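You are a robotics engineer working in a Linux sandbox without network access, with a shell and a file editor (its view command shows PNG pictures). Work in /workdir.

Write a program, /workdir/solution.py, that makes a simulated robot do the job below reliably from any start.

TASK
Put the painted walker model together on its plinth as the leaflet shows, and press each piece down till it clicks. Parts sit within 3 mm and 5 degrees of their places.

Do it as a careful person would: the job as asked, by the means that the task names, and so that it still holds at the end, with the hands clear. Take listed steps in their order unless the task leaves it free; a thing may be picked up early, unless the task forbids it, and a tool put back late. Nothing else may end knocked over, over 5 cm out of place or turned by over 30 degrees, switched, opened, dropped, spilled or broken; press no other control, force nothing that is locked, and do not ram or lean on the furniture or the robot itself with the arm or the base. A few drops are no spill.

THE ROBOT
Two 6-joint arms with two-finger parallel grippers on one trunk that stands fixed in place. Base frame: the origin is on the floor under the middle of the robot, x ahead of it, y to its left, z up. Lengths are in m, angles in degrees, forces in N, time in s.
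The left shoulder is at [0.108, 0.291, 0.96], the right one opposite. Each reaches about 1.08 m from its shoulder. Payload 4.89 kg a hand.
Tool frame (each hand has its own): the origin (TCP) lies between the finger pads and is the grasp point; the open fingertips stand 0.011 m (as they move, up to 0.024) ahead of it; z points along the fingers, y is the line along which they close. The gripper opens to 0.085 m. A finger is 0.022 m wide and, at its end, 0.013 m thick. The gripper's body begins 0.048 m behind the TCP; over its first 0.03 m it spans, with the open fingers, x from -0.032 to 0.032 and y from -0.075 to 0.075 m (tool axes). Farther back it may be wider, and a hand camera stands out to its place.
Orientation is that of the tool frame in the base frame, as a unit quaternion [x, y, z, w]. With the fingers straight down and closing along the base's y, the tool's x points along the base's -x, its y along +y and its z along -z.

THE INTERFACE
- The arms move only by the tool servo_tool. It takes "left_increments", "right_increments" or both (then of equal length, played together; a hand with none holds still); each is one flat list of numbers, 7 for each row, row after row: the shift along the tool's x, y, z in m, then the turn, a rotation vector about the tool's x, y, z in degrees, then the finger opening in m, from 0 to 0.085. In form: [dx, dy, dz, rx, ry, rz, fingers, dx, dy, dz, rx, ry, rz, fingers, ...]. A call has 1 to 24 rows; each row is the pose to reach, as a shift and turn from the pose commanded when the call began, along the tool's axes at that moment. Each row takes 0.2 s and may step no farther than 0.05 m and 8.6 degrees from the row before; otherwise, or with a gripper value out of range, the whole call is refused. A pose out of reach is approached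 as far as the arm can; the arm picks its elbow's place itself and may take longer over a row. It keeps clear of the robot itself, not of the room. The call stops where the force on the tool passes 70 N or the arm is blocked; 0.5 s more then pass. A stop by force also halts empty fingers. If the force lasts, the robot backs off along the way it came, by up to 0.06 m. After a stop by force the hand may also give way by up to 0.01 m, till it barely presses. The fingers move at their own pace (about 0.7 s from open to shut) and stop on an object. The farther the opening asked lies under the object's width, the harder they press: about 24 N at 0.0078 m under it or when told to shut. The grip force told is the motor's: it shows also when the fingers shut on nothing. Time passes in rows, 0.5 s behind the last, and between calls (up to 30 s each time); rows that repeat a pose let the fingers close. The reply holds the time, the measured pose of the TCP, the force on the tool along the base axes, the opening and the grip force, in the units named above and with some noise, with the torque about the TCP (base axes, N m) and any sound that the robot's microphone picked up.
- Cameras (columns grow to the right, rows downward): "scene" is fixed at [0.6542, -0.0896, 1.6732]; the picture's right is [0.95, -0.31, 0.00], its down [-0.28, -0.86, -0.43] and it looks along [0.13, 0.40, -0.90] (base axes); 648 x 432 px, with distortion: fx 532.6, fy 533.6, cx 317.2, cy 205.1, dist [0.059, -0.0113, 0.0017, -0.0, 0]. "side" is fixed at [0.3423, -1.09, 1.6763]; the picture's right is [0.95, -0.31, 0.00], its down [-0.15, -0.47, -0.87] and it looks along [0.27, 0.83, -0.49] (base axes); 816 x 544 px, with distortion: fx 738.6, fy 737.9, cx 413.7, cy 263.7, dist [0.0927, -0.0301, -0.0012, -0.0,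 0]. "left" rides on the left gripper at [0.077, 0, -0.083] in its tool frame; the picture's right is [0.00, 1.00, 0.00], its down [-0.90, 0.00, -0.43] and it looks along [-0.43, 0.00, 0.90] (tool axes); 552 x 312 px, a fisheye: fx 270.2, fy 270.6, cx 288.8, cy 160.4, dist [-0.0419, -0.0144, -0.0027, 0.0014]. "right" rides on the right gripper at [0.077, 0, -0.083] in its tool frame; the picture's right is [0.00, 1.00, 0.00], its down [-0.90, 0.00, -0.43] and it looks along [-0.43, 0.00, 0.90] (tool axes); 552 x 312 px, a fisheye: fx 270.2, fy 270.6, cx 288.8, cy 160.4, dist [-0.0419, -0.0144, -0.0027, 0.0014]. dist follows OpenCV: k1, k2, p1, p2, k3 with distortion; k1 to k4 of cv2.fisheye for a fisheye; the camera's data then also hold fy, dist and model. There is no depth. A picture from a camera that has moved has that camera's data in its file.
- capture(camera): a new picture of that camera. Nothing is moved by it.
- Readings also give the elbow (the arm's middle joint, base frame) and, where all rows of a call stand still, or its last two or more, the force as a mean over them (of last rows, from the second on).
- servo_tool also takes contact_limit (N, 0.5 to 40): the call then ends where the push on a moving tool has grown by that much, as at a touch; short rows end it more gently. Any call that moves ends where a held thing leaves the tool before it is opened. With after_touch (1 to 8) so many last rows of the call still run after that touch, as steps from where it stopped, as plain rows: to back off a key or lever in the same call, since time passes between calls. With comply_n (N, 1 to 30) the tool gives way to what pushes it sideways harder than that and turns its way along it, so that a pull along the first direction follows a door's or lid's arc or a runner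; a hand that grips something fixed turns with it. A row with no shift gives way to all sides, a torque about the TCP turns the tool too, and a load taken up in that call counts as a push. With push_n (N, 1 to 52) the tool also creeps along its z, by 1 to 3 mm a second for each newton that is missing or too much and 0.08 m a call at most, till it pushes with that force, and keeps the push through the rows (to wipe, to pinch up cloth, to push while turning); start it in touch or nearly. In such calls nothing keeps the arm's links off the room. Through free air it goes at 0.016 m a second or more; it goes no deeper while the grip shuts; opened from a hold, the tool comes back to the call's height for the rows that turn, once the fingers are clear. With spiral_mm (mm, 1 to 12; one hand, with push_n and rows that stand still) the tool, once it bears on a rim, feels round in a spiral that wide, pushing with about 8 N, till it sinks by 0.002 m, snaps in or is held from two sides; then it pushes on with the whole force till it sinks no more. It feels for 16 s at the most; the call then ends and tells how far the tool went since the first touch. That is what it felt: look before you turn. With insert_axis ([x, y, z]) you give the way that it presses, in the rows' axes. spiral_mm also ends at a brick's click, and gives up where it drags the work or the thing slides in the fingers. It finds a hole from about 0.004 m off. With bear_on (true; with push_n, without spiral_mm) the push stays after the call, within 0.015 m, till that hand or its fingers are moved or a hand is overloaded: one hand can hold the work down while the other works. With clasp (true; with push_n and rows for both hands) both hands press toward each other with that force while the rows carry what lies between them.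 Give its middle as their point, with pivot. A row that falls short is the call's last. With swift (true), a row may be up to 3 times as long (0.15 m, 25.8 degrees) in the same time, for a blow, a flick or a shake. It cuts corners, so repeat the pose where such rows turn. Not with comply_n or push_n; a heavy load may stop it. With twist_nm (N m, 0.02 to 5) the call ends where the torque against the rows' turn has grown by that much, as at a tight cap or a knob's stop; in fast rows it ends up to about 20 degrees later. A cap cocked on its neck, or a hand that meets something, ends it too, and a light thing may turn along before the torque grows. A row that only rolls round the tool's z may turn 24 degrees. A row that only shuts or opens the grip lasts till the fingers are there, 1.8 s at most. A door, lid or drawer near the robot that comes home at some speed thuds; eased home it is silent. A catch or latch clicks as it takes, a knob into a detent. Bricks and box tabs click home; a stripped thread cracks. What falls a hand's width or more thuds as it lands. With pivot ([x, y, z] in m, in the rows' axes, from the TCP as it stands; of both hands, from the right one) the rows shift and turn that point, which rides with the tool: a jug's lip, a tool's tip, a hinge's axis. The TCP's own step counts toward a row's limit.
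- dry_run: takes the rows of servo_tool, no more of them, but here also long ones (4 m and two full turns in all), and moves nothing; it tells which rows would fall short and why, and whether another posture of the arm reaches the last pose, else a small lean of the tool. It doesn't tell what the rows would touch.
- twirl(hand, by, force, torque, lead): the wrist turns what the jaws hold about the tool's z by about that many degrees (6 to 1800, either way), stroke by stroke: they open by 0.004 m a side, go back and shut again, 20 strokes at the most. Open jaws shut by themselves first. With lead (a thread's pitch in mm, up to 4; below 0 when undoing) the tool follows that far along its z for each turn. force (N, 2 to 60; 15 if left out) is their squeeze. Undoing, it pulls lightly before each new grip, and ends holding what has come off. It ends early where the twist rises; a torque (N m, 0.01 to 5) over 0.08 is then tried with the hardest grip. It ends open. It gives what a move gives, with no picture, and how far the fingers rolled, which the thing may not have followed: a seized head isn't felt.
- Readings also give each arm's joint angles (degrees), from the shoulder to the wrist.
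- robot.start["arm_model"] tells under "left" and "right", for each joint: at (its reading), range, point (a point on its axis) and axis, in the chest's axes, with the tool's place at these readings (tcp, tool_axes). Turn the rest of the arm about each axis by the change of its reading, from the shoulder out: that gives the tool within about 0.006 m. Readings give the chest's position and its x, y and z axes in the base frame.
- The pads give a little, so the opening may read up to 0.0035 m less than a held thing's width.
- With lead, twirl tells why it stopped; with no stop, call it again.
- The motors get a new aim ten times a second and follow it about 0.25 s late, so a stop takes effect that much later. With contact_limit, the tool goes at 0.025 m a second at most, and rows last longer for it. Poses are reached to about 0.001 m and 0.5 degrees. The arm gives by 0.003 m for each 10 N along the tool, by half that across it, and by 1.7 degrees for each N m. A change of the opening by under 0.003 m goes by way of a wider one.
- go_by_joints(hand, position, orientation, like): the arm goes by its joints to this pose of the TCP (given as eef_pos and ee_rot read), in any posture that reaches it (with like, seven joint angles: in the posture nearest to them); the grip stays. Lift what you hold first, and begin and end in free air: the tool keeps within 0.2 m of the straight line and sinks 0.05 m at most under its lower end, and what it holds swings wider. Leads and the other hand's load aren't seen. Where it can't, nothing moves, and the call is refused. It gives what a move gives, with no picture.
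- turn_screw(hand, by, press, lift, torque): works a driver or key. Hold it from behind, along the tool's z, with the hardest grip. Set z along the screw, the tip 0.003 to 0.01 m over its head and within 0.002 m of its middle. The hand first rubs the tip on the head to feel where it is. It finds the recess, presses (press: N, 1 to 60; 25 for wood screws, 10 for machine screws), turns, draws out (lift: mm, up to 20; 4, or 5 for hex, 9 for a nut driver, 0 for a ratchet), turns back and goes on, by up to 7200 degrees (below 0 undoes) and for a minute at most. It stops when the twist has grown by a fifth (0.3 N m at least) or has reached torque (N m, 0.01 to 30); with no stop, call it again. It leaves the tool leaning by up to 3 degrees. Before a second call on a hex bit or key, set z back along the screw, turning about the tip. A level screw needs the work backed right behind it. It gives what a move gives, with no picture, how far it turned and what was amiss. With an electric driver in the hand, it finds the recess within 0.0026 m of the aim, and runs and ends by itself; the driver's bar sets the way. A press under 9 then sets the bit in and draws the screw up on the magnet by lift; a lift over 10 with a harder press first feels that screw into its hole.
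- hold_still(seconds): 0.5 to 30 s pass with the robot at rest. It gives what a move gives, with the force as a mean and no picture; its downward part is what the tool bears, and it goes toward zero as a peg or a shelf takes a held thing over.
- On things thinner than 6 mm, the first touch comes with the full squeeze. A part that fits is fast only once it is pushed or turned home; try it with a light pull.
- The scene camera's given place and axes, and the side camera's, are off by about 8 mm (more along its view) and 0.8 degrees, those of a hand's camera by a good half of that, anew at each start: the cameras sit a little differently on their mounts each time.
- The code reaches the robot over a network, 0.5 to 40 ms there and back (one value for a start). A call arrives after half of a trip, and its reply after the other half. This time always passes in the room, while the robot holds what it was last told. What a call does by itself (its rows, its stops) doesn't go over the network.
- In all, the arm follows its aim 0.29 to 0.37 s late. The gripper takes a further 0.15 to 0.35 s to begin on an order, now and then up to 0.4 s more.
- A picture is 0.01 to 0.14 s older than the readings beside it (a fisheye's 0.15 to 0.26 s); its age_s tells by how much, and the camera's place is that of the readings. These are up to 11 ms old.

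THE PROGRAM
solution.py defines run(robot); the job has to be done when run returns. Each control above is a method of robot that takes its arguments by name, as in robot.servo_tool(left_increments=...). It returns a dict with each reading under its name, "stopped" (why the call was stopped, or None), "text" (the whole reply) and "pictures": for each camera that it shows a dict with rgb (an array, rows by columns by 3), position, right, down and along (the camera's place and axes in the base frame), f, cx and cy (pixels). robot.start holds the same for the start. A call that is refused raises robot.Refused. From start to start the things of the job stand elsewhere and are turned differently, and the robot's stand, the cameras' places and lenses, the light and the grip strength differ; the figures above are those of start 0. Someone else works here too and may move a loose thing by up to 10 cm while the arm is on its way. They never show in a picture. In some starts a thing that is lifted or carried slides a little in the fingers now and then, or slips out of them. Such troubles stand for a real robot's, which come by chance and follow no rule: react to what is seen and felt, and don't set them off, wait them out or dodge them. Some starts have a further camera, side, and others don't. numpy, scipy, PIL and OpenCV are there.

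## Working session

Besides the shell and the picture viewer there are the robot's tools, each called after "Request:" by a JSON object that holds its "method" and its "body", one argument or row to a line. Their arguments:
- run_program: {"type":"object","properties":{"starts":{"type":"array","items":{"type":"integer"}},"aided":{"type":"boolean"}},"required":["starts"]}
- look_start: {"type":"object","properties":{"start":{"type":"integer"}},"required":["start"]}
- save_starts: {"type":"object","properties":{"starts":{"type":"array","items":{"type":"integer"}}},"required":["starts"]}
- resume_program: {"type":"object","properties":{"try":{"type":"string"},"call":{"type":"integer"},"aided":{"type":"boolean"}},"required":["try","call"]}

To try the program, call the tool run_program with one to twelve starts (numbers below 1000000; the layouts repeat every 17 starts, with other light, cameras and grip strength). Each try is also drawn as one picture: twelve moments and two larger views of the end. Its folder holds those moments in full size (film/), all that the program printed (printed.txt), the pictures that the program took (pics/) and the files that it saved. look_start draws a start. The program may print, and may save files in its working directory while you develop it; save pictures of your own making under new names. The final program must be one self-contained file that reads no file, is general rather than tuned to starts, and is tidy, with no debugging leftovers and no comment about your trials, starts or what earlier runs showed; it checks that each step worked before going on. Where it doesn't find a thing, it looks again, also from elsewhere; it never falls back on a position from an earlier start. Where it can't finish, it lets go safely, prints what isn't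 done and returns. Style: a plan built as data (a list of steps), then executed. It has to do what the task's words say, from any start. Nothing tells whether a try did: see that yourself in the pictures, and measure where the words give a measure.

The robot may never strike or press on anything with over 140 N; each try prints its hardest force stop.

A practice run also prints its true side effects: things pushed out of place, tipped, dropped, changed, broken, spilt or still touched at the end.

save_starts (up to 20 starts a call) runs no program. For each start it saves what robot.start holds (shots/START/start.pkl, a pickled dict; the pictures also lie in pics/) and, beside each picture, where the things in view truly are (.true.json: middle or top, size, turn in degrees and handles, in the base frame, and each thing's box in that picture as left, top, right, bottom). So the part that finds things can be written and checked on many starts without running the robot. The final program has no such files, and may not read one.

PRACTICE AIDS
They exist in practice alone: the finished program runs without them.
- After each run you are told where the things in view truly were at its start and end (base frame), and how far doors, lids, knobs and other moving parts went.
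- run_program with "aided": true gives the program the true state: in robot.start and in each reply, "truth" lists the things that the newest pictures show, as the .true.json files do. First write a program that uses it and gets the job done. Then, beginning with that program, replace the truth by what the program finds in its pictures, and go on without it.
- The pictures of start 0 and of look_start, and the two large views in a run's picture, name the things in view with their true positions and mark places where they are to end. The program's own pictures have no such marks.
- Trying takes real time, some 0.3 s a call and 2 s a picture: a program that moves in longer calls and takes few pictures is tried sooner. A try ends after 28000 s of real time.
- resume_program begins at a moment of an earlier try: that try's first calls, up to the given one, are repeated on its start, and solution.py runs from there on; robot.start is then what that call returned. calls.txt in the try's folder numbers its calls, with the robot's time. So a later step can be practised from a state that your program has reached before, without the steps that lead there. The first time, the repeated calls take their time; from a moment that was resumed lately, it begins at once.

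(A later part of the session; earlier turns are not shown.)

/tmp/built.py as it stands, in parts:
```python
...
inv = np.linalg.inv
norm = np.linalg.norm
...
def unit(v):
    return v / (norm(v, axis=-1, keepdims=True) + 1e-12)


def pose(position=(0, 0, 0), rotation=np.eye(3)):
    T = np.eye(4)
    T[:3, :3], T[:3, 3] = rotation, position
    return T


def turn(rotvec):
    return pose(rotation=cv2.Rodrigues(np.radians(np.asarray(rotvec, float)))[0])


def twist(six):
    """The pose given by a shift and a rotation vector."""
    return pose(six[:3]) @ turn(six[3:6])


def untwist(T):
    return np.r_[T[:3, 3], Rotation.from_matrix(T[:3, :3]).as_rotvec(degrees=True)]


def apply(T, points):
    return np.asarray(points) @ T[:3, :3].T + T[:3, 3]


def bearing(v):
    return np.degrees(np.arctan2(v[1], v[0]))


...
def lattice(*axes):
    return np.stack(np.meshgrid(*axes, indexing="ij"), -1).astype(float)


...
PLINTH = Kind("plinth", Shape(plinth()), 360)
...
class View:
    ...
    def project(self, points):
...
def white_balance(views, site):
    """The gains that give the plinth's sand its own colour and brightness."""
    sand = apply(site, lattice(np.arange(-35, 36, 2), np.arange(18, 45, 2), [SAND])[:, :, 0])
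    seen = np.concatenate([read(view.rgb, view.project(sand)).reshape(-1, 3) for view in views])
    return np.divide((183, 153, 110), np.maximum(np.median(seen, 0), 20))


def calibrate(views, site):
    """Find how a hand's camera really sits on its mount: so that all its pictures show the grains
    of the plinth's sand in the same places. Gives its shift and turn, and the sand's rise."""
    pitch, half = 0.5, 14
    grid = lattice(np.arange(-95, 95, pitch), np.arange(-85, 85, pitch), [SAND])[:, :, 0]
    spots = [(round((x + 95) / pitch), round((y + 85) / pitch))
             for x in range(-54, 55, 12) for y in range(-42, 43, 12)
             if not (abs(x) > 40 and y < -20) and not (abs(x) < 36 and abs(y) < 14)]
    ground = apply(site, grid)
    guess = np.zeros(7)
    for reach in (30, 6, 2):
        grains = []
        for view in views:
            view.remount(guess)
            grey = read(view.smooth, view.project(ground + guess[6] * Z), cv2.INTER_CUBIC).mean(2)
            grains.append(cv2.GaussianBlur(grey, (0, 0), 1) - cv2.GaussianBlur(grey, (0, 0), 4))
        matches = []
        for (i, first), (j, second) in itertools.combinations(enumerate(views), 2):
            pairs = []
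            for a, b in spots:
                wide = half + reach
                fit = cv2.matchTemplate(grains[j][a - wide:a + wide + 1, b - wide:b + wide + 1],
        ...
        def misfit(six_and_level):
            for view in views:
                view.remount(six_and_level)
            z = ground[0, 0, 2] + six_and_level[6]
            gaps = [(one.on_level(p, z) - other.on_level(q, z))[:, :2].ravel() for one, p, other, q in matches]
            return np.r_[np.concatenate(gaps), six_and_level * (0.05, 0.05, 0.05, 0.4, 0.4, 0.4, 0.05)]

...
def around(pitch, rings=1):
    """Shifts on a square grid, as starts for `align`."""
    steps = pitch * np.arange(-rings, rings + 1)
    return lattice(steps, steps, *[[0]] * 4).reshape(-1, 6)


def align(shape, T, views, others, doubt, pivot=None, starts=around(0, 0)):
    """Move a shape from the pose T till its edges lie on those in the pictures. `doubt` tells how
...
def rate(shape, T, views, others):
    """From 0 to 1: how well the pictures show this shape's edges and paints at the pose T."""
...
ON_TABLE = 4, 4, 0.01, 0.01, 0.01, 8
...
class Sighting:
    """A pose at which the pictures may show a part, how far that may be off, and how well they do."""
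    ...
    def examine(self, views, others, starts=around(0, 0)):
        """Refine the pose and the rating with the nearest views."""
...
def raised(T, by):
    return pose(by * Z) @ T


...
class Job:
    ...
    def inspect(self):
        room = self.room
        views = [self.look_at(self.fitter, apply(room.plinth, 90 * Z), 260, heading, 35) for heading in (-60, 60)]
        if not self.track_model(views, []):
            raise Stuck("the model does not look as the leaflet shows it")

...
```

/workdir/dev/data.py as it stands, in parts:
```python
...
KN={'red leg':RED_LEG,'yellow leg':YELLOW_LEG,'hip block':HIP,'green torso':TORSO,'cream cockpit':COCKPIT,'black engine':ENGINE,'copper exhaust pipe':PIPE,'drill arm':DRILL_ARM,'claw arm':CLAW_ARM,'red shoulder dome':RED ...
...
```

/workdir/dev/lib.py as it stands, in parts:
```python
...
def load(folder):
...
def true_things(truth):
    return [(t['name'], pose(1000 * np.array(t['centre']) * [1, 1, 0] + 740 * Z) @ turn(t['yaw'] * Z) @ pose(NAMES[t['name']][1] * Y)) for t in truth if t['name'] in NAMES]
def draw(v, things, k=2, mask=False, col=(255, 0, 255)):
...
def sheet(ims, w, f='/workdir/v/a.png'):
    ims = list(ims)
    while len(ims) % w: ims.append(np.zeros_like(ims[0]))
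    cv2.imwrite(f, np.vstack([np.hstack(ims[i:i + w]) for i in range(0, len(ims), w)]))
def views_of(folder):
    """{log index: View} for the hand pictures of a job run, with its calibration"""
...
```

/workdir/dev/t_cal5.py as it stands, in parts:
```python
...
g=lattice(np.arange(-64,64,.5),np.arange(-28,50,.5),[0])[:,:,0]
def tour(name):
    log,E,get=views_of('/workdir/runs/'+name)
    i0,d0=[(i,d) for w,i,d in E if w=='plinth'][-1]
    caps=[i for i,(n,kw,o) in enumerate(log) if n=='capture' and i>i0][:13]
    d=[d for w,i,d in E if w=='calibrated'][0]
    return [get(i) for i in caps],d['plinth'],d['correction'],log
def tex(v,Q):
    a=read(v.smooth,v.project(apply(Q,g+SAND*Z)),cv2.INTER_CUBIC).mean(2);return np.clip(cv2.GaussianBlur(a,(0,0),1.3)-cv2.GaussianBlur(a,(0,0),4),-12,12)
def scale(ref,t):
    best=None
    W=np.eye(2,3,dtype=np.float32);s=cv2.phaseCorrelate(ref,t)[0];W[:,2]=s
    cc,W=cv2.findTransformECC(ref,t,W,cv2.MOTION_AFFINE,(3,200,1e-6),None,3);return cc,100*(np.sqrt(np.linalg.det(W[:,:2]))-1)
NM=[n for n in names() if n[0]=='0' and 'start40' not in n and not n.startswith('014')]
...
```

```bash
cd /workdir/dev; cat > t_tries.py <<'EOF'
import pickle,glob,os,sys
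for f in sorted(sum((glob.glob('/workdir/runs/%s*/events.pkl'%p) for p in sys.argv[1:]),[])):
    E=pickle.load(open(f,'rb'));out=[]
    for w,i,d in E:
        if w=='plan': out.append([d['name'],0])
        if w=='above': out[-1][1]+=1
    print(f.split('/')[-2],len(out),[(n,c) for n,c in out if c>1])
EOF
python3 t_tries.py 012 013
cat > t_cal6.py <<'EOF'
from t_cal5 import *
import built,inspect
src=inspect.getsource(built.calibrate)
def variant(fp):
    s=src.replace('guess = np.zeros(7)','guess = np.zeros(8)').replace('view.remount(guess)','remount(view,guess)').replace('view.remount(six_and_level)','remount(view,six_and_level)').replace('0.4, 0.05)','0.4, 0.05, %g)'%fp)
    ns=dict(vars(built));ns['remount']=remount;exec(s,ns);return ns['calibrate']
def remount(v,g):
    v.remount(g);v.focal=np.array([270.2,270.6])*(1+g[7]/100)
V,Q,c,log=tour(NM[0]);ref=np.mean([tex(v,Q) for v in V[:7]],0)
def f(name):
    V,Q,c,log=tour(name);out=name
    for fp,idx in((100,range(7)),(.3,range(7)),(100,[0,1,2,3,4,5,6,11,12]),(.3,[0,1,2,3,4,5,6,11,12])):
        W=[V[i] for i in idx];c=variant(fp)(W,raised(Q,2))
        T=np.mean([tex(v,raised(Q,2+c[6])) for v in V[:7]],0)
        out+=' | s%+.2f z%5.1f f%+.2f l%.1f'%(scale(ref,T)[1],c[2],c[7],Q[2,3]+2+c[6]-740)
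    return out
from multiprocessing import Pool
for l in Pool(2).imap(f,NM): print(l)
EOF
OMP_NUM_THREADS=1 OPENBLAS_NUM_THREADS=1 timeout 550 python3 t_cal6.py
```

```text
012_start21 20 [('torso', 2)]
012_start22 17 [('claw arm', 2)]
012_start24 17 []
012_start25 15 [('red leg', 2)]
012_start26 16 []
012_start27 17 [('cockpit', 2)]
012_start29 24 []
012_start30 17 []
013_start29 18 [('yellow dome', 2)]
013_start34 14 []
013_start35 15 []
013_start36 14 []
013_start37 13 [('engine', 8), ('engine', 8), ('engine', 8), ('engine', 8), ('engine', 8), ('engine', 8), ('engine', 8), ('engine', 8), ('engine', 8)]
013_start40 0 []
013_start45 14 []
013_start48 15 [('yellow leg', 2)]
013_start49 16 [('engine', 8), ('drill arm', 4), ('claw arm', 4), ('yellow dome', 8)]
013_start50 15 [('exhaust pipe', 2)]
011_start0 | s-0.29 z  7.8 f+0.00 l0.9 | s-2.00 z  7.7 f+1.77 l1.0 | s+0.03 z  7.2 f-0.00 l0.9 | s+0.00 z  7.6 f-0.15 l0.9
011_start11 | s+0.06 z -1.7 f-0.00 l0.8 | s+0.19 z -1.7 f-0.14 l0.8 | s-0.22 z -1.1 f+0.00 l0.8 | s-0.21 z -1.2 f+0.06 l0.8
011_start13 | s-0.54 z -9.0 f+0.00 l0.8 | s-1.29 z -9.1 f+0.83 l0.6 | s-0.26 z -9.6 f+0.00 l0.8 | s-0.23 z -9.8 f+0.10 l0.8
011_start2 | s-0.99 z 12.1 f+0.00 l0.9 | s-1.73 z 12.1 f+0.66 l0.9 | s-0.16 z 10.4 f+0.00 l0.8 | s-0.14 z 10.2 f+0.08 l0.8
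012_start21 | s+0.33 z  6.0 f-0.00 l0.5 | s+0.41 z  6.0 f-0.08 l0.5 | s-0.25 z  7.1 f+0.00 l0.6 | s-0.22 z  6.7 f+0.16 l0.6
012_start22 | s-0.35 z 10.5 f+0.00 l0.8 | s-1.21 z 10.4 f+0.86 l0.9 | s-0.22 z 10.2 f+0.00 l0.8 | s-0.18 z  9.7 f+0.21 l0.8
012_start24 | s+0.09 z  7.6 f-0.00 l0.9 | s+0.65 z  7.7 f-0.60 l0.9 | s-0.14 z  8.0 f+0.00 l0.9 | s-0.13 z  7.8 f+0.08 l0.9
012_start25 | s+0.13 z  2.4 f+0.00 l0.7 | s-0.13 z  2.4 f+0.26 l0.7 | s-0.01 z  2.7 f-0.00 l0.7 | s-0.04 z  3.0 f-0.11 l0.7
012_start26 | s+0.62 z -1.1 f-0.00 l0.8 | s+0.75 z -1.1 f-0.13 l0.8 | s-0.13 z -0.6 f+0.47 l0.8 | s-0.13 z -0.6 f+0.47 l0.8
012_start27 | s-0.88 z  7.9 f+0.00 l1.1 | s-1.53 z  7.8 f+0.69 l1.1 | s+0.07 z  6.0 f-0.00 l1.1 | s+0.06 z  6.1 f-0.03 l1.1
012_start29 | s+0.09 z -7.2 f+0.00 l1.0 | s-0.25 z -7.2 f+0.35 l1.0 | s-0.23 z -7.3 f+0.34 l1.0 | s-0.23 z -7.3 f+0.35 l1.0
012_start30 | s-0.20 z  0.9 f+0.00 l1.2 | s-0.66 z  0.9 f+0.47 l1.2 | s-0.09 z  0.6 f+0.00 l1.3 | s+0.01 z -0.2 f+0.30 l1.2
013_start29 | s-0.70 z -5.3 f+0.00 l0.6 | s-1.62 z -5.4 f+1.01 l0.6 | s-0.10 z -6.6 f+0.00 l0.7 | s-0.07 z -6.8 f+0.10 l0.7
013_start34 | s-0.21 z -3.1 f+0.00 l1.1 | s-0.22 z -3.1 f+0.00 l1.1 | s-0.12 z -3.3 f-0.00 l1.1 | s-0.14 z -3.1 f-0.10 l1.1
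013_start35 | s-1.20 z  2.2 f+0.00 l0.7 | s-3.32 z  1.2 f+2.64 l0.7 | s-0.14 z -0.0 f+0.00 l0.7 | s-0.12 z -0.4 f+0.12 l0.7
013_start36 | s+1.13 z -3.2 f-0.00 l0.8 | s+2.23 z -2.7 f-1.28 l0.8 | s-0.05 z -0.8 f+0.00 l0.8 | s-0.03 z -1.0 f+0.10 l0.8
013_start37 | s-1.55 z -5.0 f+0.00 l0.5 | s-1.99 z -5.3 f+0.59 l0.5 | s-0.33 z -7.6 f+0.00 l0.6 | s-0.28 z -8.1 f+0.19 l0.6
013_start45 | s+0.18 z -3.7 f+0.00 l1.1 | s-0.32 z -3.7 f+0.52 l1.0 | s+0.03 z -3.4 f-0.00 l1.0 | s+0.02 z -3.3 f-0.03 l1.0
013_start48 | s+0.17 z  4.1 f+0.00 l1.0 | s+0.09 z  4.1 f+0.09 l1.0 | s-0.10 z  4.6 f+0.00 l1.1 | s-0.07 z  4.1 f+0.20 l1.1
013_start49 | s+1.18 z-12.1 f-0.00 l0.5 | s+1.94 z-11.3 f-1.06 l0.5 | s-0.24 z -9.0 f+0.00 l0.6 | s-0.22 z -9.2 f+0.09 l0.6
013_start50 | s+0.16 z -2.2 f+0.00 l0.9 | s-0.47 z -2.3 f+0.64 l0.8 | s-0.22 z -1.5 f+0.00 l0.9 | s-0.20 z -1.8 f+0.12 l0.9
```

```bash
cd /workdir/dev; cat > t_cal7.py <<'EOF'
from t_cal5 import *
V,Q,c,log=tour(NM[0]);ref=np.mean([tex(v,Q) for v in V[:7]],0)
def f(name):
    V,Q,c,log=tour(name);out=name;T0=true_things(log[0][2]['truth'])[0][1]
    for idx in([0,1,2,3,4,5,6,11,12],[0,1,2,3,4,5,6,7,11,12]):
        for v in V: v.remount(np.zeros(6))
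        rough=twist([3,-4,8,0,0,0])@Q@turn(1.5*Z)
        W=[V[i] for i in idx];c=calibrate(W,rough);P=align(PLINTH.shape,raised(rough,c[6]),W,[],ON_TABLE,starts=around(4,2))
        g=white_balance(W,P)
        for v in W: v.balance=g
        T=np.mean([tex(v,P) for v in V[:7]],0)
        out+=' | s%+.2f z%5.1f err %s r %.2f min %.2f'%(scale(ref,T)[1],c[2],(P-T0)[:3,3].round(1),rate(PLINTH.shape,P,W,[]),min(rate(PLINTH.shape,P,[v],[]) for v in W))
        if len(idx)==9: pickle.dump((c,P,g),open('recal_%s.pkl'%name,'wb'))
    return out
from multiprocessing import Pool
for l in Pool(2).imap(f,NM): print(l)
EOF
OMP_NUM_THREADS=1 OPENBLAS_NUM_THREADS=1 timeout 550 python3 t_cal7.py
```

```text
011_start0 | s+0.05 z  7.2 err [-0.5 -0.2  0.9] r 0.79 min 0.75 | s+0.05 z  7.1 err [-0.6 -0.2  0.9] r 0.79 min 0.71
011_start11 | s-0.21 z -1.1 err [-0.6  0.2  0.8] r 0.78 min 0.73 | s-0.10 z -1.3 err [-0.6  0.2  0.8] r 0.78 min 0.71
011_start13 | s-0.26 z -9.6 err [-0.6  0.1  0.8] r 0.79 min 0.74 | s-0.12 z -9.9 err [-0.5  0.1  0.8] r 0.79 min 0.75
011_start2 | s-0.16 z 10.4 err [0.1 0.1 0.8] r 0.79 min 0.75 | s-0.17 z 10.4 err [0.1 0.1 0.8] r 0.79 min 0.71
012_start21 | s-0.25 z  7.1 err [-0.7 -0.3  0.6] r 0.79 min 0.69 | s-0.11 z  6.9 err [-0.7 -0.3  0.6] r 0.78 min 0.68
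012_start22 | s-0.20 z 10.2 err [-0.2  0.1  0.8] r 0.79 min 0.72 | s-0.09 z 10.0 err [-0.2  0.1  0.8] r 0.79 min 0.73
012_start24 | s-0.12 z  8.0 err [ 0.1 -0.5  0.9] r 0.80 min 0.76 | s-0.11 z  8.0 err [ 0.  -0.4  0.9] r 0.80 min 0.74
012_start25 | s-0.02 z  2.7 err [-0.5 -0.2  0.8] r 0.77 min 0.71 | s+0.09 z  2.5 err [-0.6 -0.2  0.8] r 0.76 min 0.70
012_start26 | s-0.21 z  0.7 err [-0.2  0.5  0.8] r 0.77 min 0.69 | s+0.01 z  0.2 err [-0.2  0.5  0.8] r 0.77 min 0.69
012_start27 | s+0.06 z  6.0 err [-0.6  0.4  1.1] r 0.77 min 0.71 | s+0.06 z  6.0 err [-0.6  0.4  1.1] r 0.76 min 0.71
012_start29 | s-0.27 z -6.4 err [-0.1  0.6  0.9] r 0.80 min 0.76 | s-0.13 z -6.6 err [-0.1  0.6  0.9] r 0.80 min 0.71
012_start30 | s-0.11 z  0.6 err [-0.3  0.2  1.3] r 0.80 min 0.75 | s-0.11 z  0.7 err [-0.3  0.2  1.3] r 0.80 min 0.75
013_start29 | s-0.10 z -6.6 err [-0.1  0.6  0.7] r 0.80 min 0.76 | s-0.17 z -6.5 err [-0.1  0.5  0.7] r 0.79 min 0.71
013_start34 | s-0.12 z -3.3 err [-0.7 -0.4  1.1] r 0.78 min 0.74 | s-0.02 z -3.6 err [-0.7 -0.4  1.1] r 0.77 min 0.62
013_start35 | s-0.15 z -0.0 err [ 0.  -0.1  0.7] r 0.78 min 0.72 | s-0.12 z -0.1 err [ 0.  -0.1  0.7] r 0.77 min 0.71
013_start36 | s-0.07 z -0.7 err [ 0.2 -0.2  0.8] r 0.78 min 0.72 | s-0.19 z -0.6 err [ 0.2 -0.2  0.8] r 0.77 min 0.72
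013_start37 | s-0.31 z -7.6 err [ 0.1 -0.2  0.6] r 0.78 min 0.71 | s-0.10 z -8.1 err [ 0.1 -0.2  0.7] r 0.77 min 0.70
013_start45 | s+0.04 z -3.4 err [-0.5 -0.   1. ] r 0.78 min 0.71 | s-0.10 z -3.1 err [-0.5 -0.1  1. ] r 0.78 min 0.71
013_start48 | s-0.09 z  4.5 err [ 0.2 -0.5  1.1] r 0.80 min 0.75 | s-0.10 z  4.5 err [ 0.2 -0.5  1.1] r 0.79 min 0.72
013_start49 | s-0.23 z -9.0 err [-0.1 -0.3  0.6] r 0.76 min 0.66 | s-0.10 z -9.3 err [-0.1 -0.3  0.6] r 0.75 min 0.65
013_start50 | s-0.22 z -1.5 err [0.3 0.5 0.9] r 0.78 min 0.73 | s-0.19 z -1.5 err [0.3 0.5 0.9] r 0.77 min 0.73
```

```bash
cd /workdir/dev; cat > t_hold2.py <<'EOF'
"""replay the in-hand estimates with the better calibration; variants of check_hold"""
from data import *
NK={k.name:(n,k) for n,k in KN.items()}
def check(shape,hold,v,others,doubt,slides):
    across=v.tool[:3,1];level=unit(np.cross(across,-Z));pads=pose(v.tool[:3,3],np.c_[level,across,np.cross(level,across)])
    return inv(v.tool)@align(shape,v.tool@hold,[v],others,doubt,pads,slides)
def sl(zs,rs): return lattice([0],[0],zs,[0],rs,[0]).reshape(-1,6)
VAR=eval(os.environ.get('VAR','''{'now':((.5,.5,4,1,3,2),sl((0,2.5,5,7.5),(-6,0,6))),
 'r1':((.5,.5,4,.5,1,1),sl((-3,0,3,6),(0,))),
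 'r1x3':((.25,.25,4,.5,1,1),sl((-3,0,3,6),(0,))),
 'r.5':((.25,.25,4,.3,.5,.5),sl((-3,0,3,6),(0,))),
 'z':((.1,.1,4,.1,.1,.1),sl((-3,0,3,6),(0,)))}'''))
def cases(name):
    log,E,get0=views_of('/workdir/runs/'+name);c,P,g=pickle.load(open('recal_%s.pkl'%name,'rb'));out=[]
    side0=[d for w,i,d in E if w=='calibrated'][0]['side']
    def get(i):
        v=get0(i);v.remount(c);v.balance=g;return v
    def true(i,n,v):
        tr=[t for t in log[i][2]['truth'] if t['name']==n]
        return min(tr,key=lambda t:norm(1000*np.array(t['centre'])-v.tool[:3,3])) if tr else None
    for w,i,d in E:
        if w=='plan': n,k=NK[d['name']];fit=d['fitting'];cnt=0;hold=None
        if w=='pregrasp':
            side=d['side'];T=d['pose'].copy()
            if side==side0 and fit: T[2,3]=P[2,3];T=Sighting(k,T).examine([get(i)],[],around(2)).pose
        if w=='inhand' and side==side0 and fit:
            v=get(i);T=align(k.shape,T,[v],[],(2,2,.2,.5,.5,3));hold=inv(v.tool)@T;t=true(i,n,v)
            if t is None: hold=None;continue
            c0=apply(inv(v.tool),1000*np.array(t['centre']));m=apply(inv(hold),c0)
            out.append(dict(run=name,i=i,kind=k.name,n=-1,m=m,yaw=(bearing(T[:3,0])-t['yaw']+90)%180-90))
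        if w=='hover' and hold is not None and cnt<3:
            v=get(i);t=true(i,n,v)
            if t is None: continue
            ct=1000*np.array(t['centre']);r=dict(run=name,i=i,kind=k.name,n=cnt,slide=(apply(inv(v.tool),ct)-c0),tilt=t['tilt'],est={});cnt+=1
            for key,(doubt,slides) in VAR.items():
                h=check(k.shape,hold,v,[],doubt,slides);r['est'][key]=apply(inv(v.tool@h),ct),untwist(inv(hold)@h)
            r['toolx']=(inv(hold))[:3,0]
            out.append(r)
    return out
if __name__=='__main__':
    from multiprocessing import Pool
    from t_cal5 import NM
    C=sum(Pool(2).map(cases,[n for n in NM if n[:3] in('012','013')],1),[]);pickle.dump(C,open('holds2.pkl','wb'))
EOF
cat > t_hold3.py <<'EOF'
from lib import *
C=pickle.load(open('holds2.pkl','rb'))
keys=list(next(c for c in C if c['n']>=0)['est'])
print(' '*14,'inhand sd xy','|'.join('%24s'%k for k in keys));A={k:[] for k in keys}
for k in dict.fromkeys(c['kind'] for c in C):
    I=np.array([c['m'] for c in C if c['kind']==k and c['n']<0]);m=np.median(I,0);s='%-13s%3d %.2f %.2f'%(k,len(I),*I.std(0)[:2])
    for key in keys:
        e=np.array([c['est'][key][0] for c in C if c['kind']==k and c['n']>=0])-m;h=norm(e[:,:2],axis=1);A[key]+=list(e)
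        s+=' | xy %.2f %.1f z %.2f %.1f'%(np.sqrt((h**2).mean()),h.max(),np.sqrt((e[:,2]**2).mean()),np.abs(e[:,2]).max())
    print(s)
for key in keys:
    e=np.array(A[key]);h=norm(e[:,:2],axis=1);print(key,'xy rms %.2f >1.5: %d  z rms %.2f >2: %d'%(np.sqrt((h**2).mean()),(h>1.5).sum(),np.sqrt((e[:,2]**2).mean()),(abs(e[:,2])>2).sum()),len(e))
EOF
time OMP_NUM_THREADS=1 OPENBLAS_NUM_THREADS=1 timeout 570 python3 t_hold2.py; python3 t_hold3.py
```

```text
               inhand sd xy                      now|                      r1|                    r1x3|                     r.5|                       z
red leg       17 0.33 0.76 | xy 0.77 2.3 z 0.78 1.4 | xy 0.74 2.2 z 0.76 1.4 | xy 0.82 2.2 z 0.61 1.3 | xy 0.87 2.3 z 0.62 1.2 | xy 0.86 2.2 z 0.57 1.2
yellow leg    17 0.51 0.76 | xy 0.96 3.1 z 0.83 1.7 | xy 0.94 3.0 z 0.85 1.7 | xy 0.96 2.9 z 0.88 1.7 | xy 0.94 2.9 z 0.87 1.7 | xy 0.96 2.7 z 0.92 1.8
hip block     17 0.41 0.31 | xy 0.44 0.8 z 0.53 1.0 | xy 0.44 0.8 z 0.51 1.0 | xy 0.44 0.9 z 0.57 1.0 | xy 0.43 0.9 z 0.55 1.0 | xy 0.44 0.9 z 0.57 1.0
torso         19 0.36 0.43 | xy 0.63 1.2 z 0.54 1.1 | xy 0.63 1.2 z 0.55 1.1 | xy 0.60 1.1 z 0.54 1.1 | xy 0.59 1.1 z 0.53 1.1 | xy 0.56 1.0 z 0.57 1.3
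engine        26 0.38 0.31 | xy 0.65 1.6 z 0.65 1.9 | xy 0.62 1.6 z 0.61 1.5 | xy 0.53 1.0 z 0.52 1.5 | xy 0.53 1.1 z 0.52 1.4 | xy 0.51 1.0 z 0.52 1.4
cockpit       16 0.44 0.37 | xy 0.51 1.0 z 0.67 1.2 | xy 0.54 1.0 z 0.46 1.1 | xy 0.51 0.9 z 0.53 1.1 | xy 0.55 1.0 z 0.44 0.9 | xy 0.57 1.0 z 0.46 1.0
exhaust pipe  32 0.34 0.35 | xy 0.53 1.0 z 0.45 1.1 | xy 0.53 1.1 z 0.45 1.1 | xy 0.52 1.1 z 0.43 1.0 | xy 0.53 1.1 z 0.43 1.0 | xy 0.53 1.2 z 0.43 1.0
drill arm     16 0.41 0.33 | xy 0.51 1.1 z 0.48 1.3 | xy 0.51 1.2 z 0.46 1.3 | xy 0.49 1.0 z 0.44 1.1 | xy 0.49 1.0 z 0.44 1.1 | xy 0.49 1.0 z 0.48 1.1
claw arm      16 0.34 0.33 | xy 0.55 0.9 z 0.63 1.2 | xy 0.61 1.3 z 1.13 4.5 | xy 0.59 1.0 z 1.19 4.6 | xy 0.61 1.5 z 0.97 3.9 | xy 0.60 1.1 z 1.21 4.5
red dome      16 0.33 0.31 | xy 0.61 1.1 z 0.56 1.4 | xy 0.54 1.0 z 0.46 1.2 | xy 0.50 0.9 z 0.41 1.1 | xy 0.49 0.9 z 0.40 1.0 | xy 0.48 0.9 z 0.41 1.0
yellow dome   16 0.36 0.37 | xy 0.48 1.0 z 0.69 1.5 | xy 0.45 0.9 z 0.53 0.9 | xy 0.45 0.8 z 0.46 0.8 | xy 0.47 0.9 z 0.42 0.8 | xy 0.49 0.9 z 0.41 0.8
signal pod    15 0.33 0.34 | xy 0.52 1.1 z 0.61 1.2 | xy 0.52 1.1 z 0.55 1.0 | xy 0.50 1.0 z 0.57 1.1 | xy 0.49 1.1 z 0.52 1.0 | xy 0.48 1.0 z 0.53 1.1
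radar dish    14 0.28 0.41 | xy 0.56 0.9 z 0.42 1.0 | xy 0.55 1.0 z 0.41 1.1 | xy 0.56 0.9 z 0.42 1.1 | xy 0.56 1.0 z 0.44 1.1 | xy 0.57 1.0 z 0.47 1.1
now xy rms 0.61 >1.5: 6  z rms 0.61 >2: 0 490
r1 xy rms 0.60 >1.5: 6  z rms 0.62 >2: 2 490
r1x3 xy rms 0.59 >1.5: 7  z rms 0.61 >2: 2 490
r.5 xy rms 0.59 >1.5: 9  z rms 0.57 >2: 2 490
z xy rms 0.59 >1.5: 8  z rms 0.61 >2: 2 490
real	1m35.458s
user	2m57.853s
sys	0m3.015s
```

```bash
cd /workdir/dev; VAR="{'now':((.5,.5,4,1,3,2),sl((0,2.5,5,7.5),(-6,0,6))),'a':((.25,.25,4,.5,2,1),sl((-6,-3,0,3,6,9),(-5,0,5))),'b':((.25,.25,4,1,3,2),sl((-6,-3,0,3,6,9),(-5,0,5)))}" OMP_NUM_THREADS=1 OPENBLAS_NUM_THREADS=1 timeout 570 python3 t_hold2.py; python3 t_hold3.py; python3 - <<'EOF'
from lib import *
C=pickle.load(open('holds2.pkl','rb'))
for k in('red leg','yellow leg'):
    m=np.median([c['m'] for c in C if c['kind']==k and c['n']<0],0);print(k,m)
    for c in C:
        if c['kind']==k:
            if c['n']<0 and norm(c['m']-m)>1.2: print(c['run'],c['i'],'inhand',c['m']-m,c['yaw'])
            if c['n']>=0 and norm((c['est']['a'][0]-m)[:2])>1.4: print(c['run'],c['i'],c['est']['a'][0]-m,c['est']['a'][1],c['slide'],c['tilt'])
EOF
```

```text
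               inhand sd xy                      now|                       a|                       b
red leg       17 0.33 0.76 | xy 0.77 2.3 z 0.78 1.4 | xy 0.82 2.2 z 0.61 1.3 | xy 0.83 2.3 z 0.61 1.3
yellow leg    17 0.51 0.76 | xy 0.96 3.1 z 0.83 1.7 | xy 0.97 2.9 z 1.03 3.4 | xy 0.91 2.3 z 1.04 3.4
hip block     17 0.41 0.31 | xy 0.44 0.8 z 0.53 1.0 | xy 0.44 0.9 z 0.57 1.0 | xy 0.44 0.9 z 0.58 1.1
torso         19 0.36 0.43 | xy 0.63 1.2 z 0.54 1.1 | xy 0.60 1.1 z 0.54 1.1 | xy 0.60 1.1 z 0.54 1.1
engine        26 0.38 0.31 | xy 0.65 1.6 z 0.65 1.9 | xy 0.55 1.0 z 1.00 6.7 | xy 0.55 1.1 z 1.00 6.7
cockpit       16 0.44 0.37 | xy 0.51 1.0 z 0.67 1.2 | xy 0.51 1.1 z 0.81 1.7 | xy 0.52 1.2 z 0.89 1.7
exhaust pipe  32 0.34 0.35 | xy 0.53 1.0 z 0.45 1.1 | xy 0.52 1.0 z 0.43 1.0 | xy 0.52 1.1 z 0.43 1.0
drill arm     16 0.41 0.33 | xy 0.51 1.1 z 0.48 1.3 | xy 0.48 1.0 z 0.43 1.1 | xy 0.49 1.0 z 0.44 1.1
claw arm      16 0.34 0.33 | xy 0.55 0.9 z 0.63 1.2 | xy 0.55 0.9 z 0.64 1.3 | xy 0.55 0.9 z 0.65 1.3
red dome      16 0.33 0.31 | xy 0.61 1.1 z 0.56 1.4 | xy 0.54 0.9 z 0.45 1.2 | xy 0.59 1.1 z 0.53 1.3
yellow dome   16 0.36 0.37 | xy 0.48 1.0 z 0.69 1.5 | xy 0.45 0.9 z 0.56 1.1 | xy 0.46 0.9 z 0.67 1.4
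signal pod    15 0.33 0.34 | xy 0.52 1.1 z 0.61 1.2 | xy 0.50 1.0 z 0.63 1.1 | xy 0.51 1.0 z 0.67 1.4
radar dish    14 0.28 0.41 | xy 0.56 0.9 z 0.42 1.0 | xy 0.58 1.0 z 0.44 1.2 | xy 0.59 1.0 z 0.45 1.0
now xy rms 0.61 >1.5: 6  z rms 0.61 >2: 0 490
a xy rms 0.59 >1.5: 7  z rms 0.67 >2: 2 490
b xy rms 0.59 >1.5: 7  z rms 0.70 >2: 2 490
red leg [ 0.1  -3.24 32.04]
012_start29 53 inhand [0.12 2.28 0.03] 0.3516554690414324
012_start29 56 [-0.12  1.4  -0.15] [ 0.51  1.47 -2.88  1.21 -0.56 -0.13] [ 0.01 -0.07  3.11] 2
012_start29 58 [ 0.11  2.15 -0.31] [ 0.14 -0.41 -2.67 -0.37 -0.22  0.25] [-0.04 -0.32  3.  ] 1
013_start29 107 inhand [-0.19  1.68  0.27] -0.1164684418018993
013_start29 110 [-0.11  1.53 -0.53] [ 0.04 -0.03  0.08 -0.09 -0.05 -0.17] [-0.1  -0.13  0.72] 1
013_start29 112 [-0.19  2.21  0.01] [-0.13 -0.22  0.24 -0.27  0.14 -0.09] [0.05 0.47 0.02] 1
yellow leg [ 0.18 -3.22 32.21]
012_start22 71 inhand [0.   2.12 0.01] -1.0139174792573726
012_start22 74 [ 0.8   1.87 -3.36] [-1.25  0.04  2.7  -0.17  1.58 -0.09] [-0.34 -0.12  0.7 ] 0
012_start22 76 [ 0.13  1.91 -1.2 ] [-0.03  0.03  0.27 -0.21  0.03  0.48] [-0.12 -0.07  0.94] 2
013_start49 70 inhand [-1.1   1.73  0.17] -0.038429690109666126
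013_start49 72 [-0.36  2.14 -1.2 ] [-0.11 -0.48  0.45 -0.31  0.17  0.24] [ 0.74 -0.1   0.91] 1
013_start49 74 [-1.21  2.65 -0.64] [-0.13 -0.48  0.29 -0.27  0.17  0.39] [-0.13 -0.59  0.51] 1
```

```bash
cd /workdir/dev; cat > t_leg.py <<'EOF'
from t_hold2 import *
ims=[]
for name,i0 in(('012_start29',53),('013_start29',107),('012_start22',71),('013_start49',70)):
    log,E,get0=views_of('/workdir/runs/'+name);c,P,g=pickle.load(open('recal_%s.pkl'%name,'rb'))
    def get(i):
        v=get0(i);v.remount(c);v.balance=g;return v
    ip,d=[(i,d) for w,i,d in E if w=='pregrasp' and i<i0][-1];n,k=NK[d['name']];T=d['pose'].copy();T[2,3]=P[2,3]
    v=get(ip);T=Sighting(k,T).examine([v],[],around(2)).pose;w=get(i0);T2=align(k.shape,T,[w],[],(2,2,.2,.5,.5,3))
    TT=[[U for m,U in true_things(log[i][2]['truth']) if m==n][0] for i in(ip,i0)]
    print(name,'was',untwist(inv(TT[0])@d['was'])[:2],'pre',untwist(inv(TT[0])@T)[:2],'inhand',untwist(inv(TT[1])@T2)[:2],[t for t in log[i0][2]['truth'] if t['name']==n][0]['tilt'],d['cost'])
    for u,U in((v,T),(w,T2)):
        x,y=(u.project(apply(U,k.shape.middle))*3).astype(int);im=cv2.copyMakeBorder(draw(u,[(k.shape,U)],3),200,200,200,200,0);ims.append(im[y:y+400,x:x+400])
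sheet(ims,4)
EOF
OMP_NUM_THREADS=1 timeout 300 python3 t_leg.py
```

```text
012_start29 was [ 0.21 -0.02] pre [ 0.41 -0.03] inhand [-0.13 -2.  ] 0 2.8290620096800123
013_start29 was [ 0.27 -0.19] pre [ 0.21 -0.18] inhand [ 0.18 -1.52] 0 2.828485546157447
012_start22 was [-0.94  0.09] pre [-0.55 -0.14] inhand [-0.05 -1.98] 0 2.5715076413389024
013_start49 was [-0.64  2.08] pre [0.67 0.79] inhand [ 0.9  -1.47] 0 2.893879639077079
```

View /workdir/v/a.png

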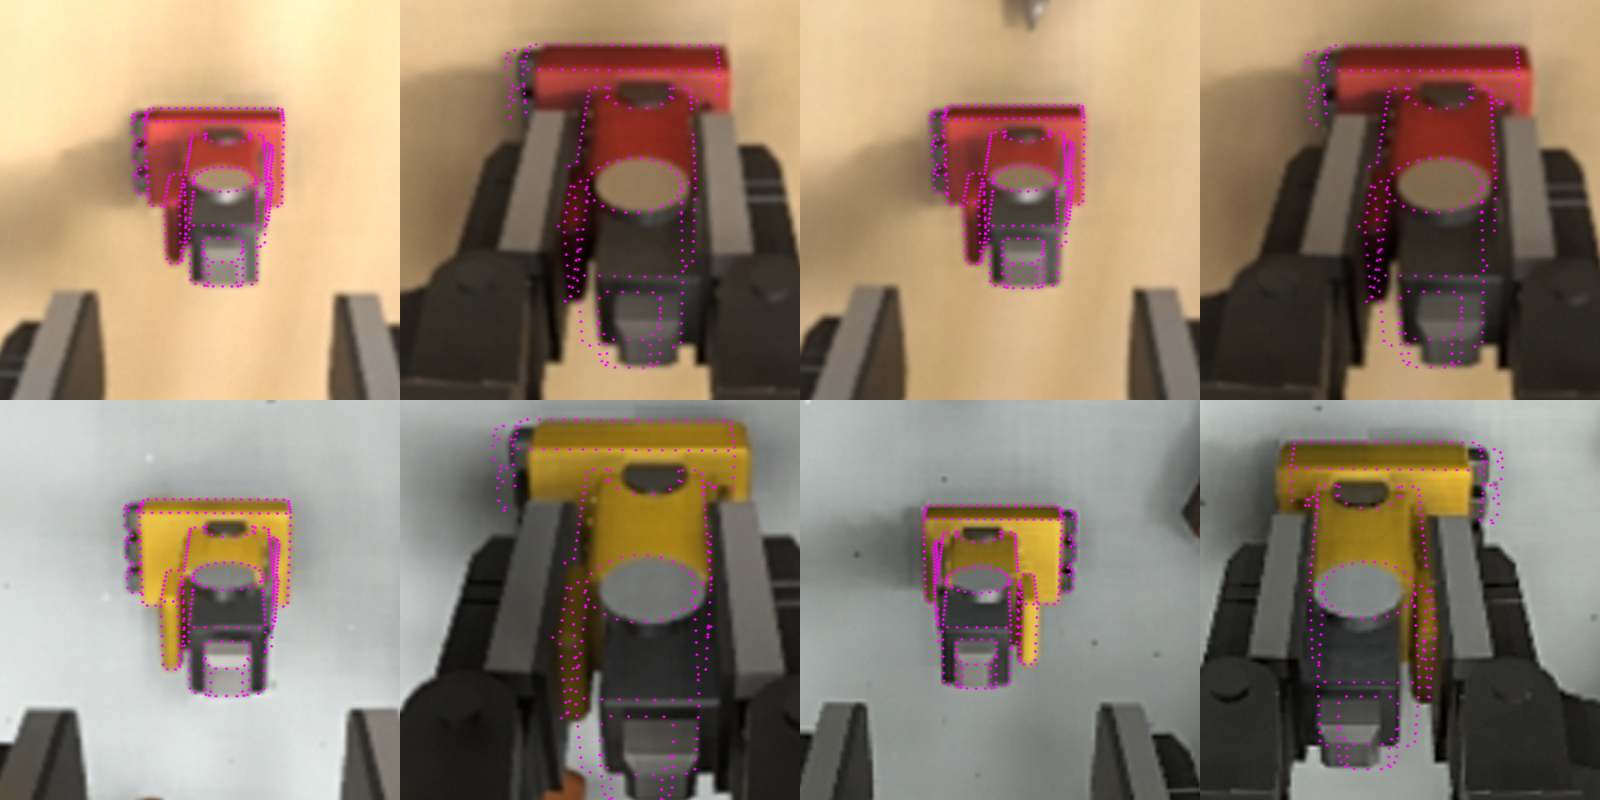

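```bash
cd /workdir/dev; python3 - <<'EOF'
import pickle,glob,numpy as np
from collections import defaultdict
W=defaultdict(list)
for f in glob.glob('/workdir/runs/01[23]*/events.pkl'):
    for w,i,d in pickle.load(open(f,'rb')):
        if w=='plan': n=d['name'];tilt=d['tilt']
        if w=='closed' and tilt<5: W[n,round(d['expected'],1)].append(d['width'])
for k,v in sorted(W.items()): print(k,len(v),np.percentile(v,[0,50,100]).round(1))
EOF
sed -i 's/T=align(k.shape,T,\[v\],\[\],(2,2,.2,.5,.5,3));hold/T=align(k.shape,T,[v],[],(2,2,.2,.5,.5,3),starts=around(2));hold/' t_hold2.py
VAR="{'a':((.25,.25,4,.5,2,1),sl((-3,0,3,6),(-5,0,5))),'b':((.4,.4,4,.7,2,1.5),sl((-3,0,3,6),(-5,0,5)))}" OMP_NUM_THREADS=1 OPENBLAS_NUM_THREADS=1 timeout 570 python3 t_hold2.py; python3 t_hold3.py
```

```text
('claw arm', 19.8) 20 [19.7 20.1 20.3]
('cockpit', 25) 19 [24.7 25.1 25.5]
('drill arm', 19.8) 18 [19.8 20.  20.3]
('engine', 21) 1 [20.8 20.8 20.8]
('engine', 42) 27 [41.7 42.  42.3]
('exhaust pipe', 13.6) 33 [13.  13.6 13.8]
('hip block', 22) 17 [21.5 21.9 22.2]
('radar dish', 27.8) 14 [26.4 27.5 27.8]
('red dome', 27.5) 16 [27.5 27.9 28.2]
('red leg', 18) 12 [17.6 18.  18.3]
('red leg', 20.5) 7 [19.7 20.  20.3]
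('signal pod', 22) 3 [0.  0.  0.1]
('signal pod', 33.9) 17 [33.7 34.  34.3]
('torso', 33.9) 19 [33.7 34.  34.3]
('torso', 45) 1 [46. 46. 46.]
('yellow dome', 27.5) 16 [27.5 27.8 28.2]
('yellow leg', 18) 4 [17.8 18.  18. ]
('yellow leg', 20.5) 17 [19.6 20.  20.2]
               inhand sd xy                        a|                       b
red leg       17 0.33 0.30 | xy 0.63 1.3 z 0.61 1.3 | xy 0.67 1.3 z 0.70 1.4
yellow leg    17 0.50 0.28 | xy 0.58 1.1 z 0.82 1.6 | xy 0.57 1.1 z 0.79 1.5
hip block     17 0.41 0.30 | xy 0.44 0.9 z 0.56 1.0 | xy 0.44 0.8 z 0.53 1.0
torso         19 0.36 0.43 | xy 0.60 1.1 z 0.54 1.1 | xy 0.62 1.1 z 0.54 1.1
engine        26 0.38 0.32 | xy 0.55 1.0 z 0.53 1.5 | xy 0.58 1.1 z 0.58 1.5
cockpit       16 0.45 0.38 | xy 0.51 1.3 z 0.82 1.7 | xy 0.50 1.2 z 0.70 1.4
exhaust pipe  32 0.34 0.35 | xy 0.52 1.0 z 0.43 1.0 | xy 0.52 1.0 z 0.44 1.0
drill arm     16 0.41 0.32 | xy 0.48 1.0 z 0.44 1.1 | xy 0.50 1.1 z 0.45 1.1
claw arm      16 0.35 0.33 | xy 0.55 0.9 z 0.65 1.3 | xy 0.55 0.9 z 0.63 1.3
red dome      16 0.33 0.31 | xy 0.54 0.9 z 0.46 1.2 | xy 0.56 1.0 z 0.48 1.3
yellow dome   16 0.36 0.37 | xy 0.44 0.8 z 0.56 1.1 | xy 0.45 0.9 z 0.59 1.1
signal pod    15 0.33 0.34 | xy 0.50 1.0 z 0.64 1.3 | xy 0.51 1.0 z 0.62 1.2
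radar dish    14 0.27 0.43 | xy 0.58 1.0 z 0.41 0.8 | xy 0.56 1.0 z 0.40 0.8
a xy rms 0.53 >1.5: 0  z rms 0.58 >2: 0 490
b xy rms 0.55 >1.5: 0  z rms 0.58 >2: 0 490
```

```bash
cd /workdir/dev; python3 - <<'EOF'
import pickle,glob,numpy as np
for f in glob.glob('/workdir/runs/01[23]*/events.pkl'):
    for w,i,d in pickle.load(open(f,'rb')):
        if w=='plan': n=d['name'];tilt=d['tilt']
        if w=='pregrasp': p=d
        if w=='closed' and abs(d['width']-d['expected'])>2: print(f.split('/')[-2],i,n,round(tilt),d['width'],d['expected'],p['rating'],p['expected'])
EOF
cat odd.py ev.py
```

```text
012_start29 336 signal pod 0 0.0 22 0.5072902628308094 0.4806657199162535
012_start29 437 signal pod 0 0.1 22 0.5003011659584318 0.5355122585739981
012_start29 490 signal pod 0 0.0 22 0.5208196585932139 0.5410042548761097
"""one block per try: only the unusual events"""
from ev import *
for f in sorted(sum((glob.glob('/workdir/runs/'+a+'*') for a in sys.argv[1:]),[])):
    if not os.path.exists(f+'/events.pkl'): print(f,'no events');continue
    L=list(lines(f));n=sum(w=='fitted' for i,w,d,s in L);name='';planned=False
    pr=open(f+'/printed.txt').read().strip()
    print('==',f[14:],'layout',int(f.split('start')[1])%17,'fitted',n,'calls',L[-1][0] if L else 0,'min model r %.2f'%min([d['rating'] for i,w,d,s in L if w=='model']+[1]),'min seat r %.2f'%min([d['rating'] for i,w,d,s in L if w=='fitted']+[1]),pr[-300:])
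    for i,w,d,s in L:
        if w=='plan': name=d['name'];planned=True
        odd=(w in('bump','slipped','missed','refound','press') or w=='plan' and d['tilt']>1 or w=='found' and (planned or d['rating']<.4)
          or w=='hover' and (norm((d['hold']-d['before'])[:3,3])>1.8) or w=='touch' and 'snap' not in d['sounds']
          or w=='pregrasp' and (d['rating']<.65*d['expected'] or norm((d['pose']-d['was'])[:3,3])>2.5) or w=='model' and (d['rating']<.33 or norm((d['was']-d['plinth'])[:3,3])>2.5)
          or w=='fitted' and (d['rating']<.3 or norm((d['goal']-d['seen'])[:3,3])>2) or w=='calibrated' and planned or w=='closed' and abs(d['width']-d['expected'])>2.5)
        if odd: print('  ',i,w,'' if name in s else name,s[:150])
from lib import *
def rel(A,B):
    t=untwist(inv(A)@B);return '['+' '.join('%.1f'%v for v in t[:3])+' |'+' '.join('%.1f'%v for v in t[3:])+']'
def f3(v): return '('+' '.join('%.1f'%x for x in v)+')'
def lines(folder):
    E=pickle.load(open(folder+'/events.pkl','rb'));P=np.eye(4)
    for w,i,d in E:
        if w in('calibrated','model','refound'):P=d['plinth']
        inP=lambda T,U:f3(P[:3,:3].T@(T-U)[:3,3])
        if w=='plinth': s='%.2f rough %s'%(d['rating'],rel(d['pose'],d['rough']))
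        elif w=='calibrated': s='%s %s %s %s'%(d['side'],d['correction'],d['plinth'][:3,3],d['balance'])
        elif w=='found': s='%s %.2f at %s tilt %.0f %s'%(d['name'],d['rating'],f3(d['pose'][:3,3]),angle(d['pose'][:3,2],Z),['%.2f@%.0f'%(r,norm((T-d['pose'])[:3,3])) for r,T in d['rivals'][1:]])
        elif w=='pregrasp': s='%s %s r %.2f/%.2f cost %.1f open %.0f lean %.0f %s'%(d['name'],rel(d['was'],d['pose']),d['rating'],d['expected'],d['cost'],d['opening'],angle(d['take'][:3,2],-Z),d['side'])
        elif w=='closed': s='w %.1f/%.1f %s F%s'%(d['width'],d['expected'],rel(d['take'],d['tool']),f3(d['force']))
        elif w=='inhand': s=rel(inv(d['planned']),inv(d['hold']))
        elif w=='hover': s='hold d%s turn%s r %.2f w %.1f'%(f3((d['hold']-d['before'])[:3,3]),f3(untwist(d['hold']@inv(d['before']))[3:]),d['rating'],d['width'])
        elif w in('model','refound'): s='%s r %.2f'%(rel(d['was'],d['plinth']),d['rating'])
        elif w=='above': s='%s nudge %s'%(inP(d['tool'],d['leave']),d['nudge'])
        elif w in('touch','press'): s='%s F%s w%.1f %s'%(inP(d['tool'],d['leave']),f3(P[:3,:3].T@d['force']),d['width'],d['sounds'])
        elif w=='fitted': s='%s %s r %.2f'%(d['name'],rel(d['goal'],d['seen']),d['rating'])
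        else: s=' '.join('%s=%s'%(k,f3(v) if getattr(v,'shape',0)==(3,) else f3(v[:3,3]) if getattr(v,'shape',0)==(4,4) else '%.1f'%v if isinstance(v,float) else v) for k,v in d.items() if k!='cpu')
        yield i,w,d,s
def show(folder,only=None,lo=0,hi=1e9):
    for i,w,d,s in lines(folder):
        if (not only or w in only) and lo<=i<=hi: print(i,w,s)
if __name__=='__main__':
    a=sys.argv;show('/workdir/runs/'+a[1],a[2].split(',') if len(a)>2 and a[2] else None,*map(int,a[3:]))
```

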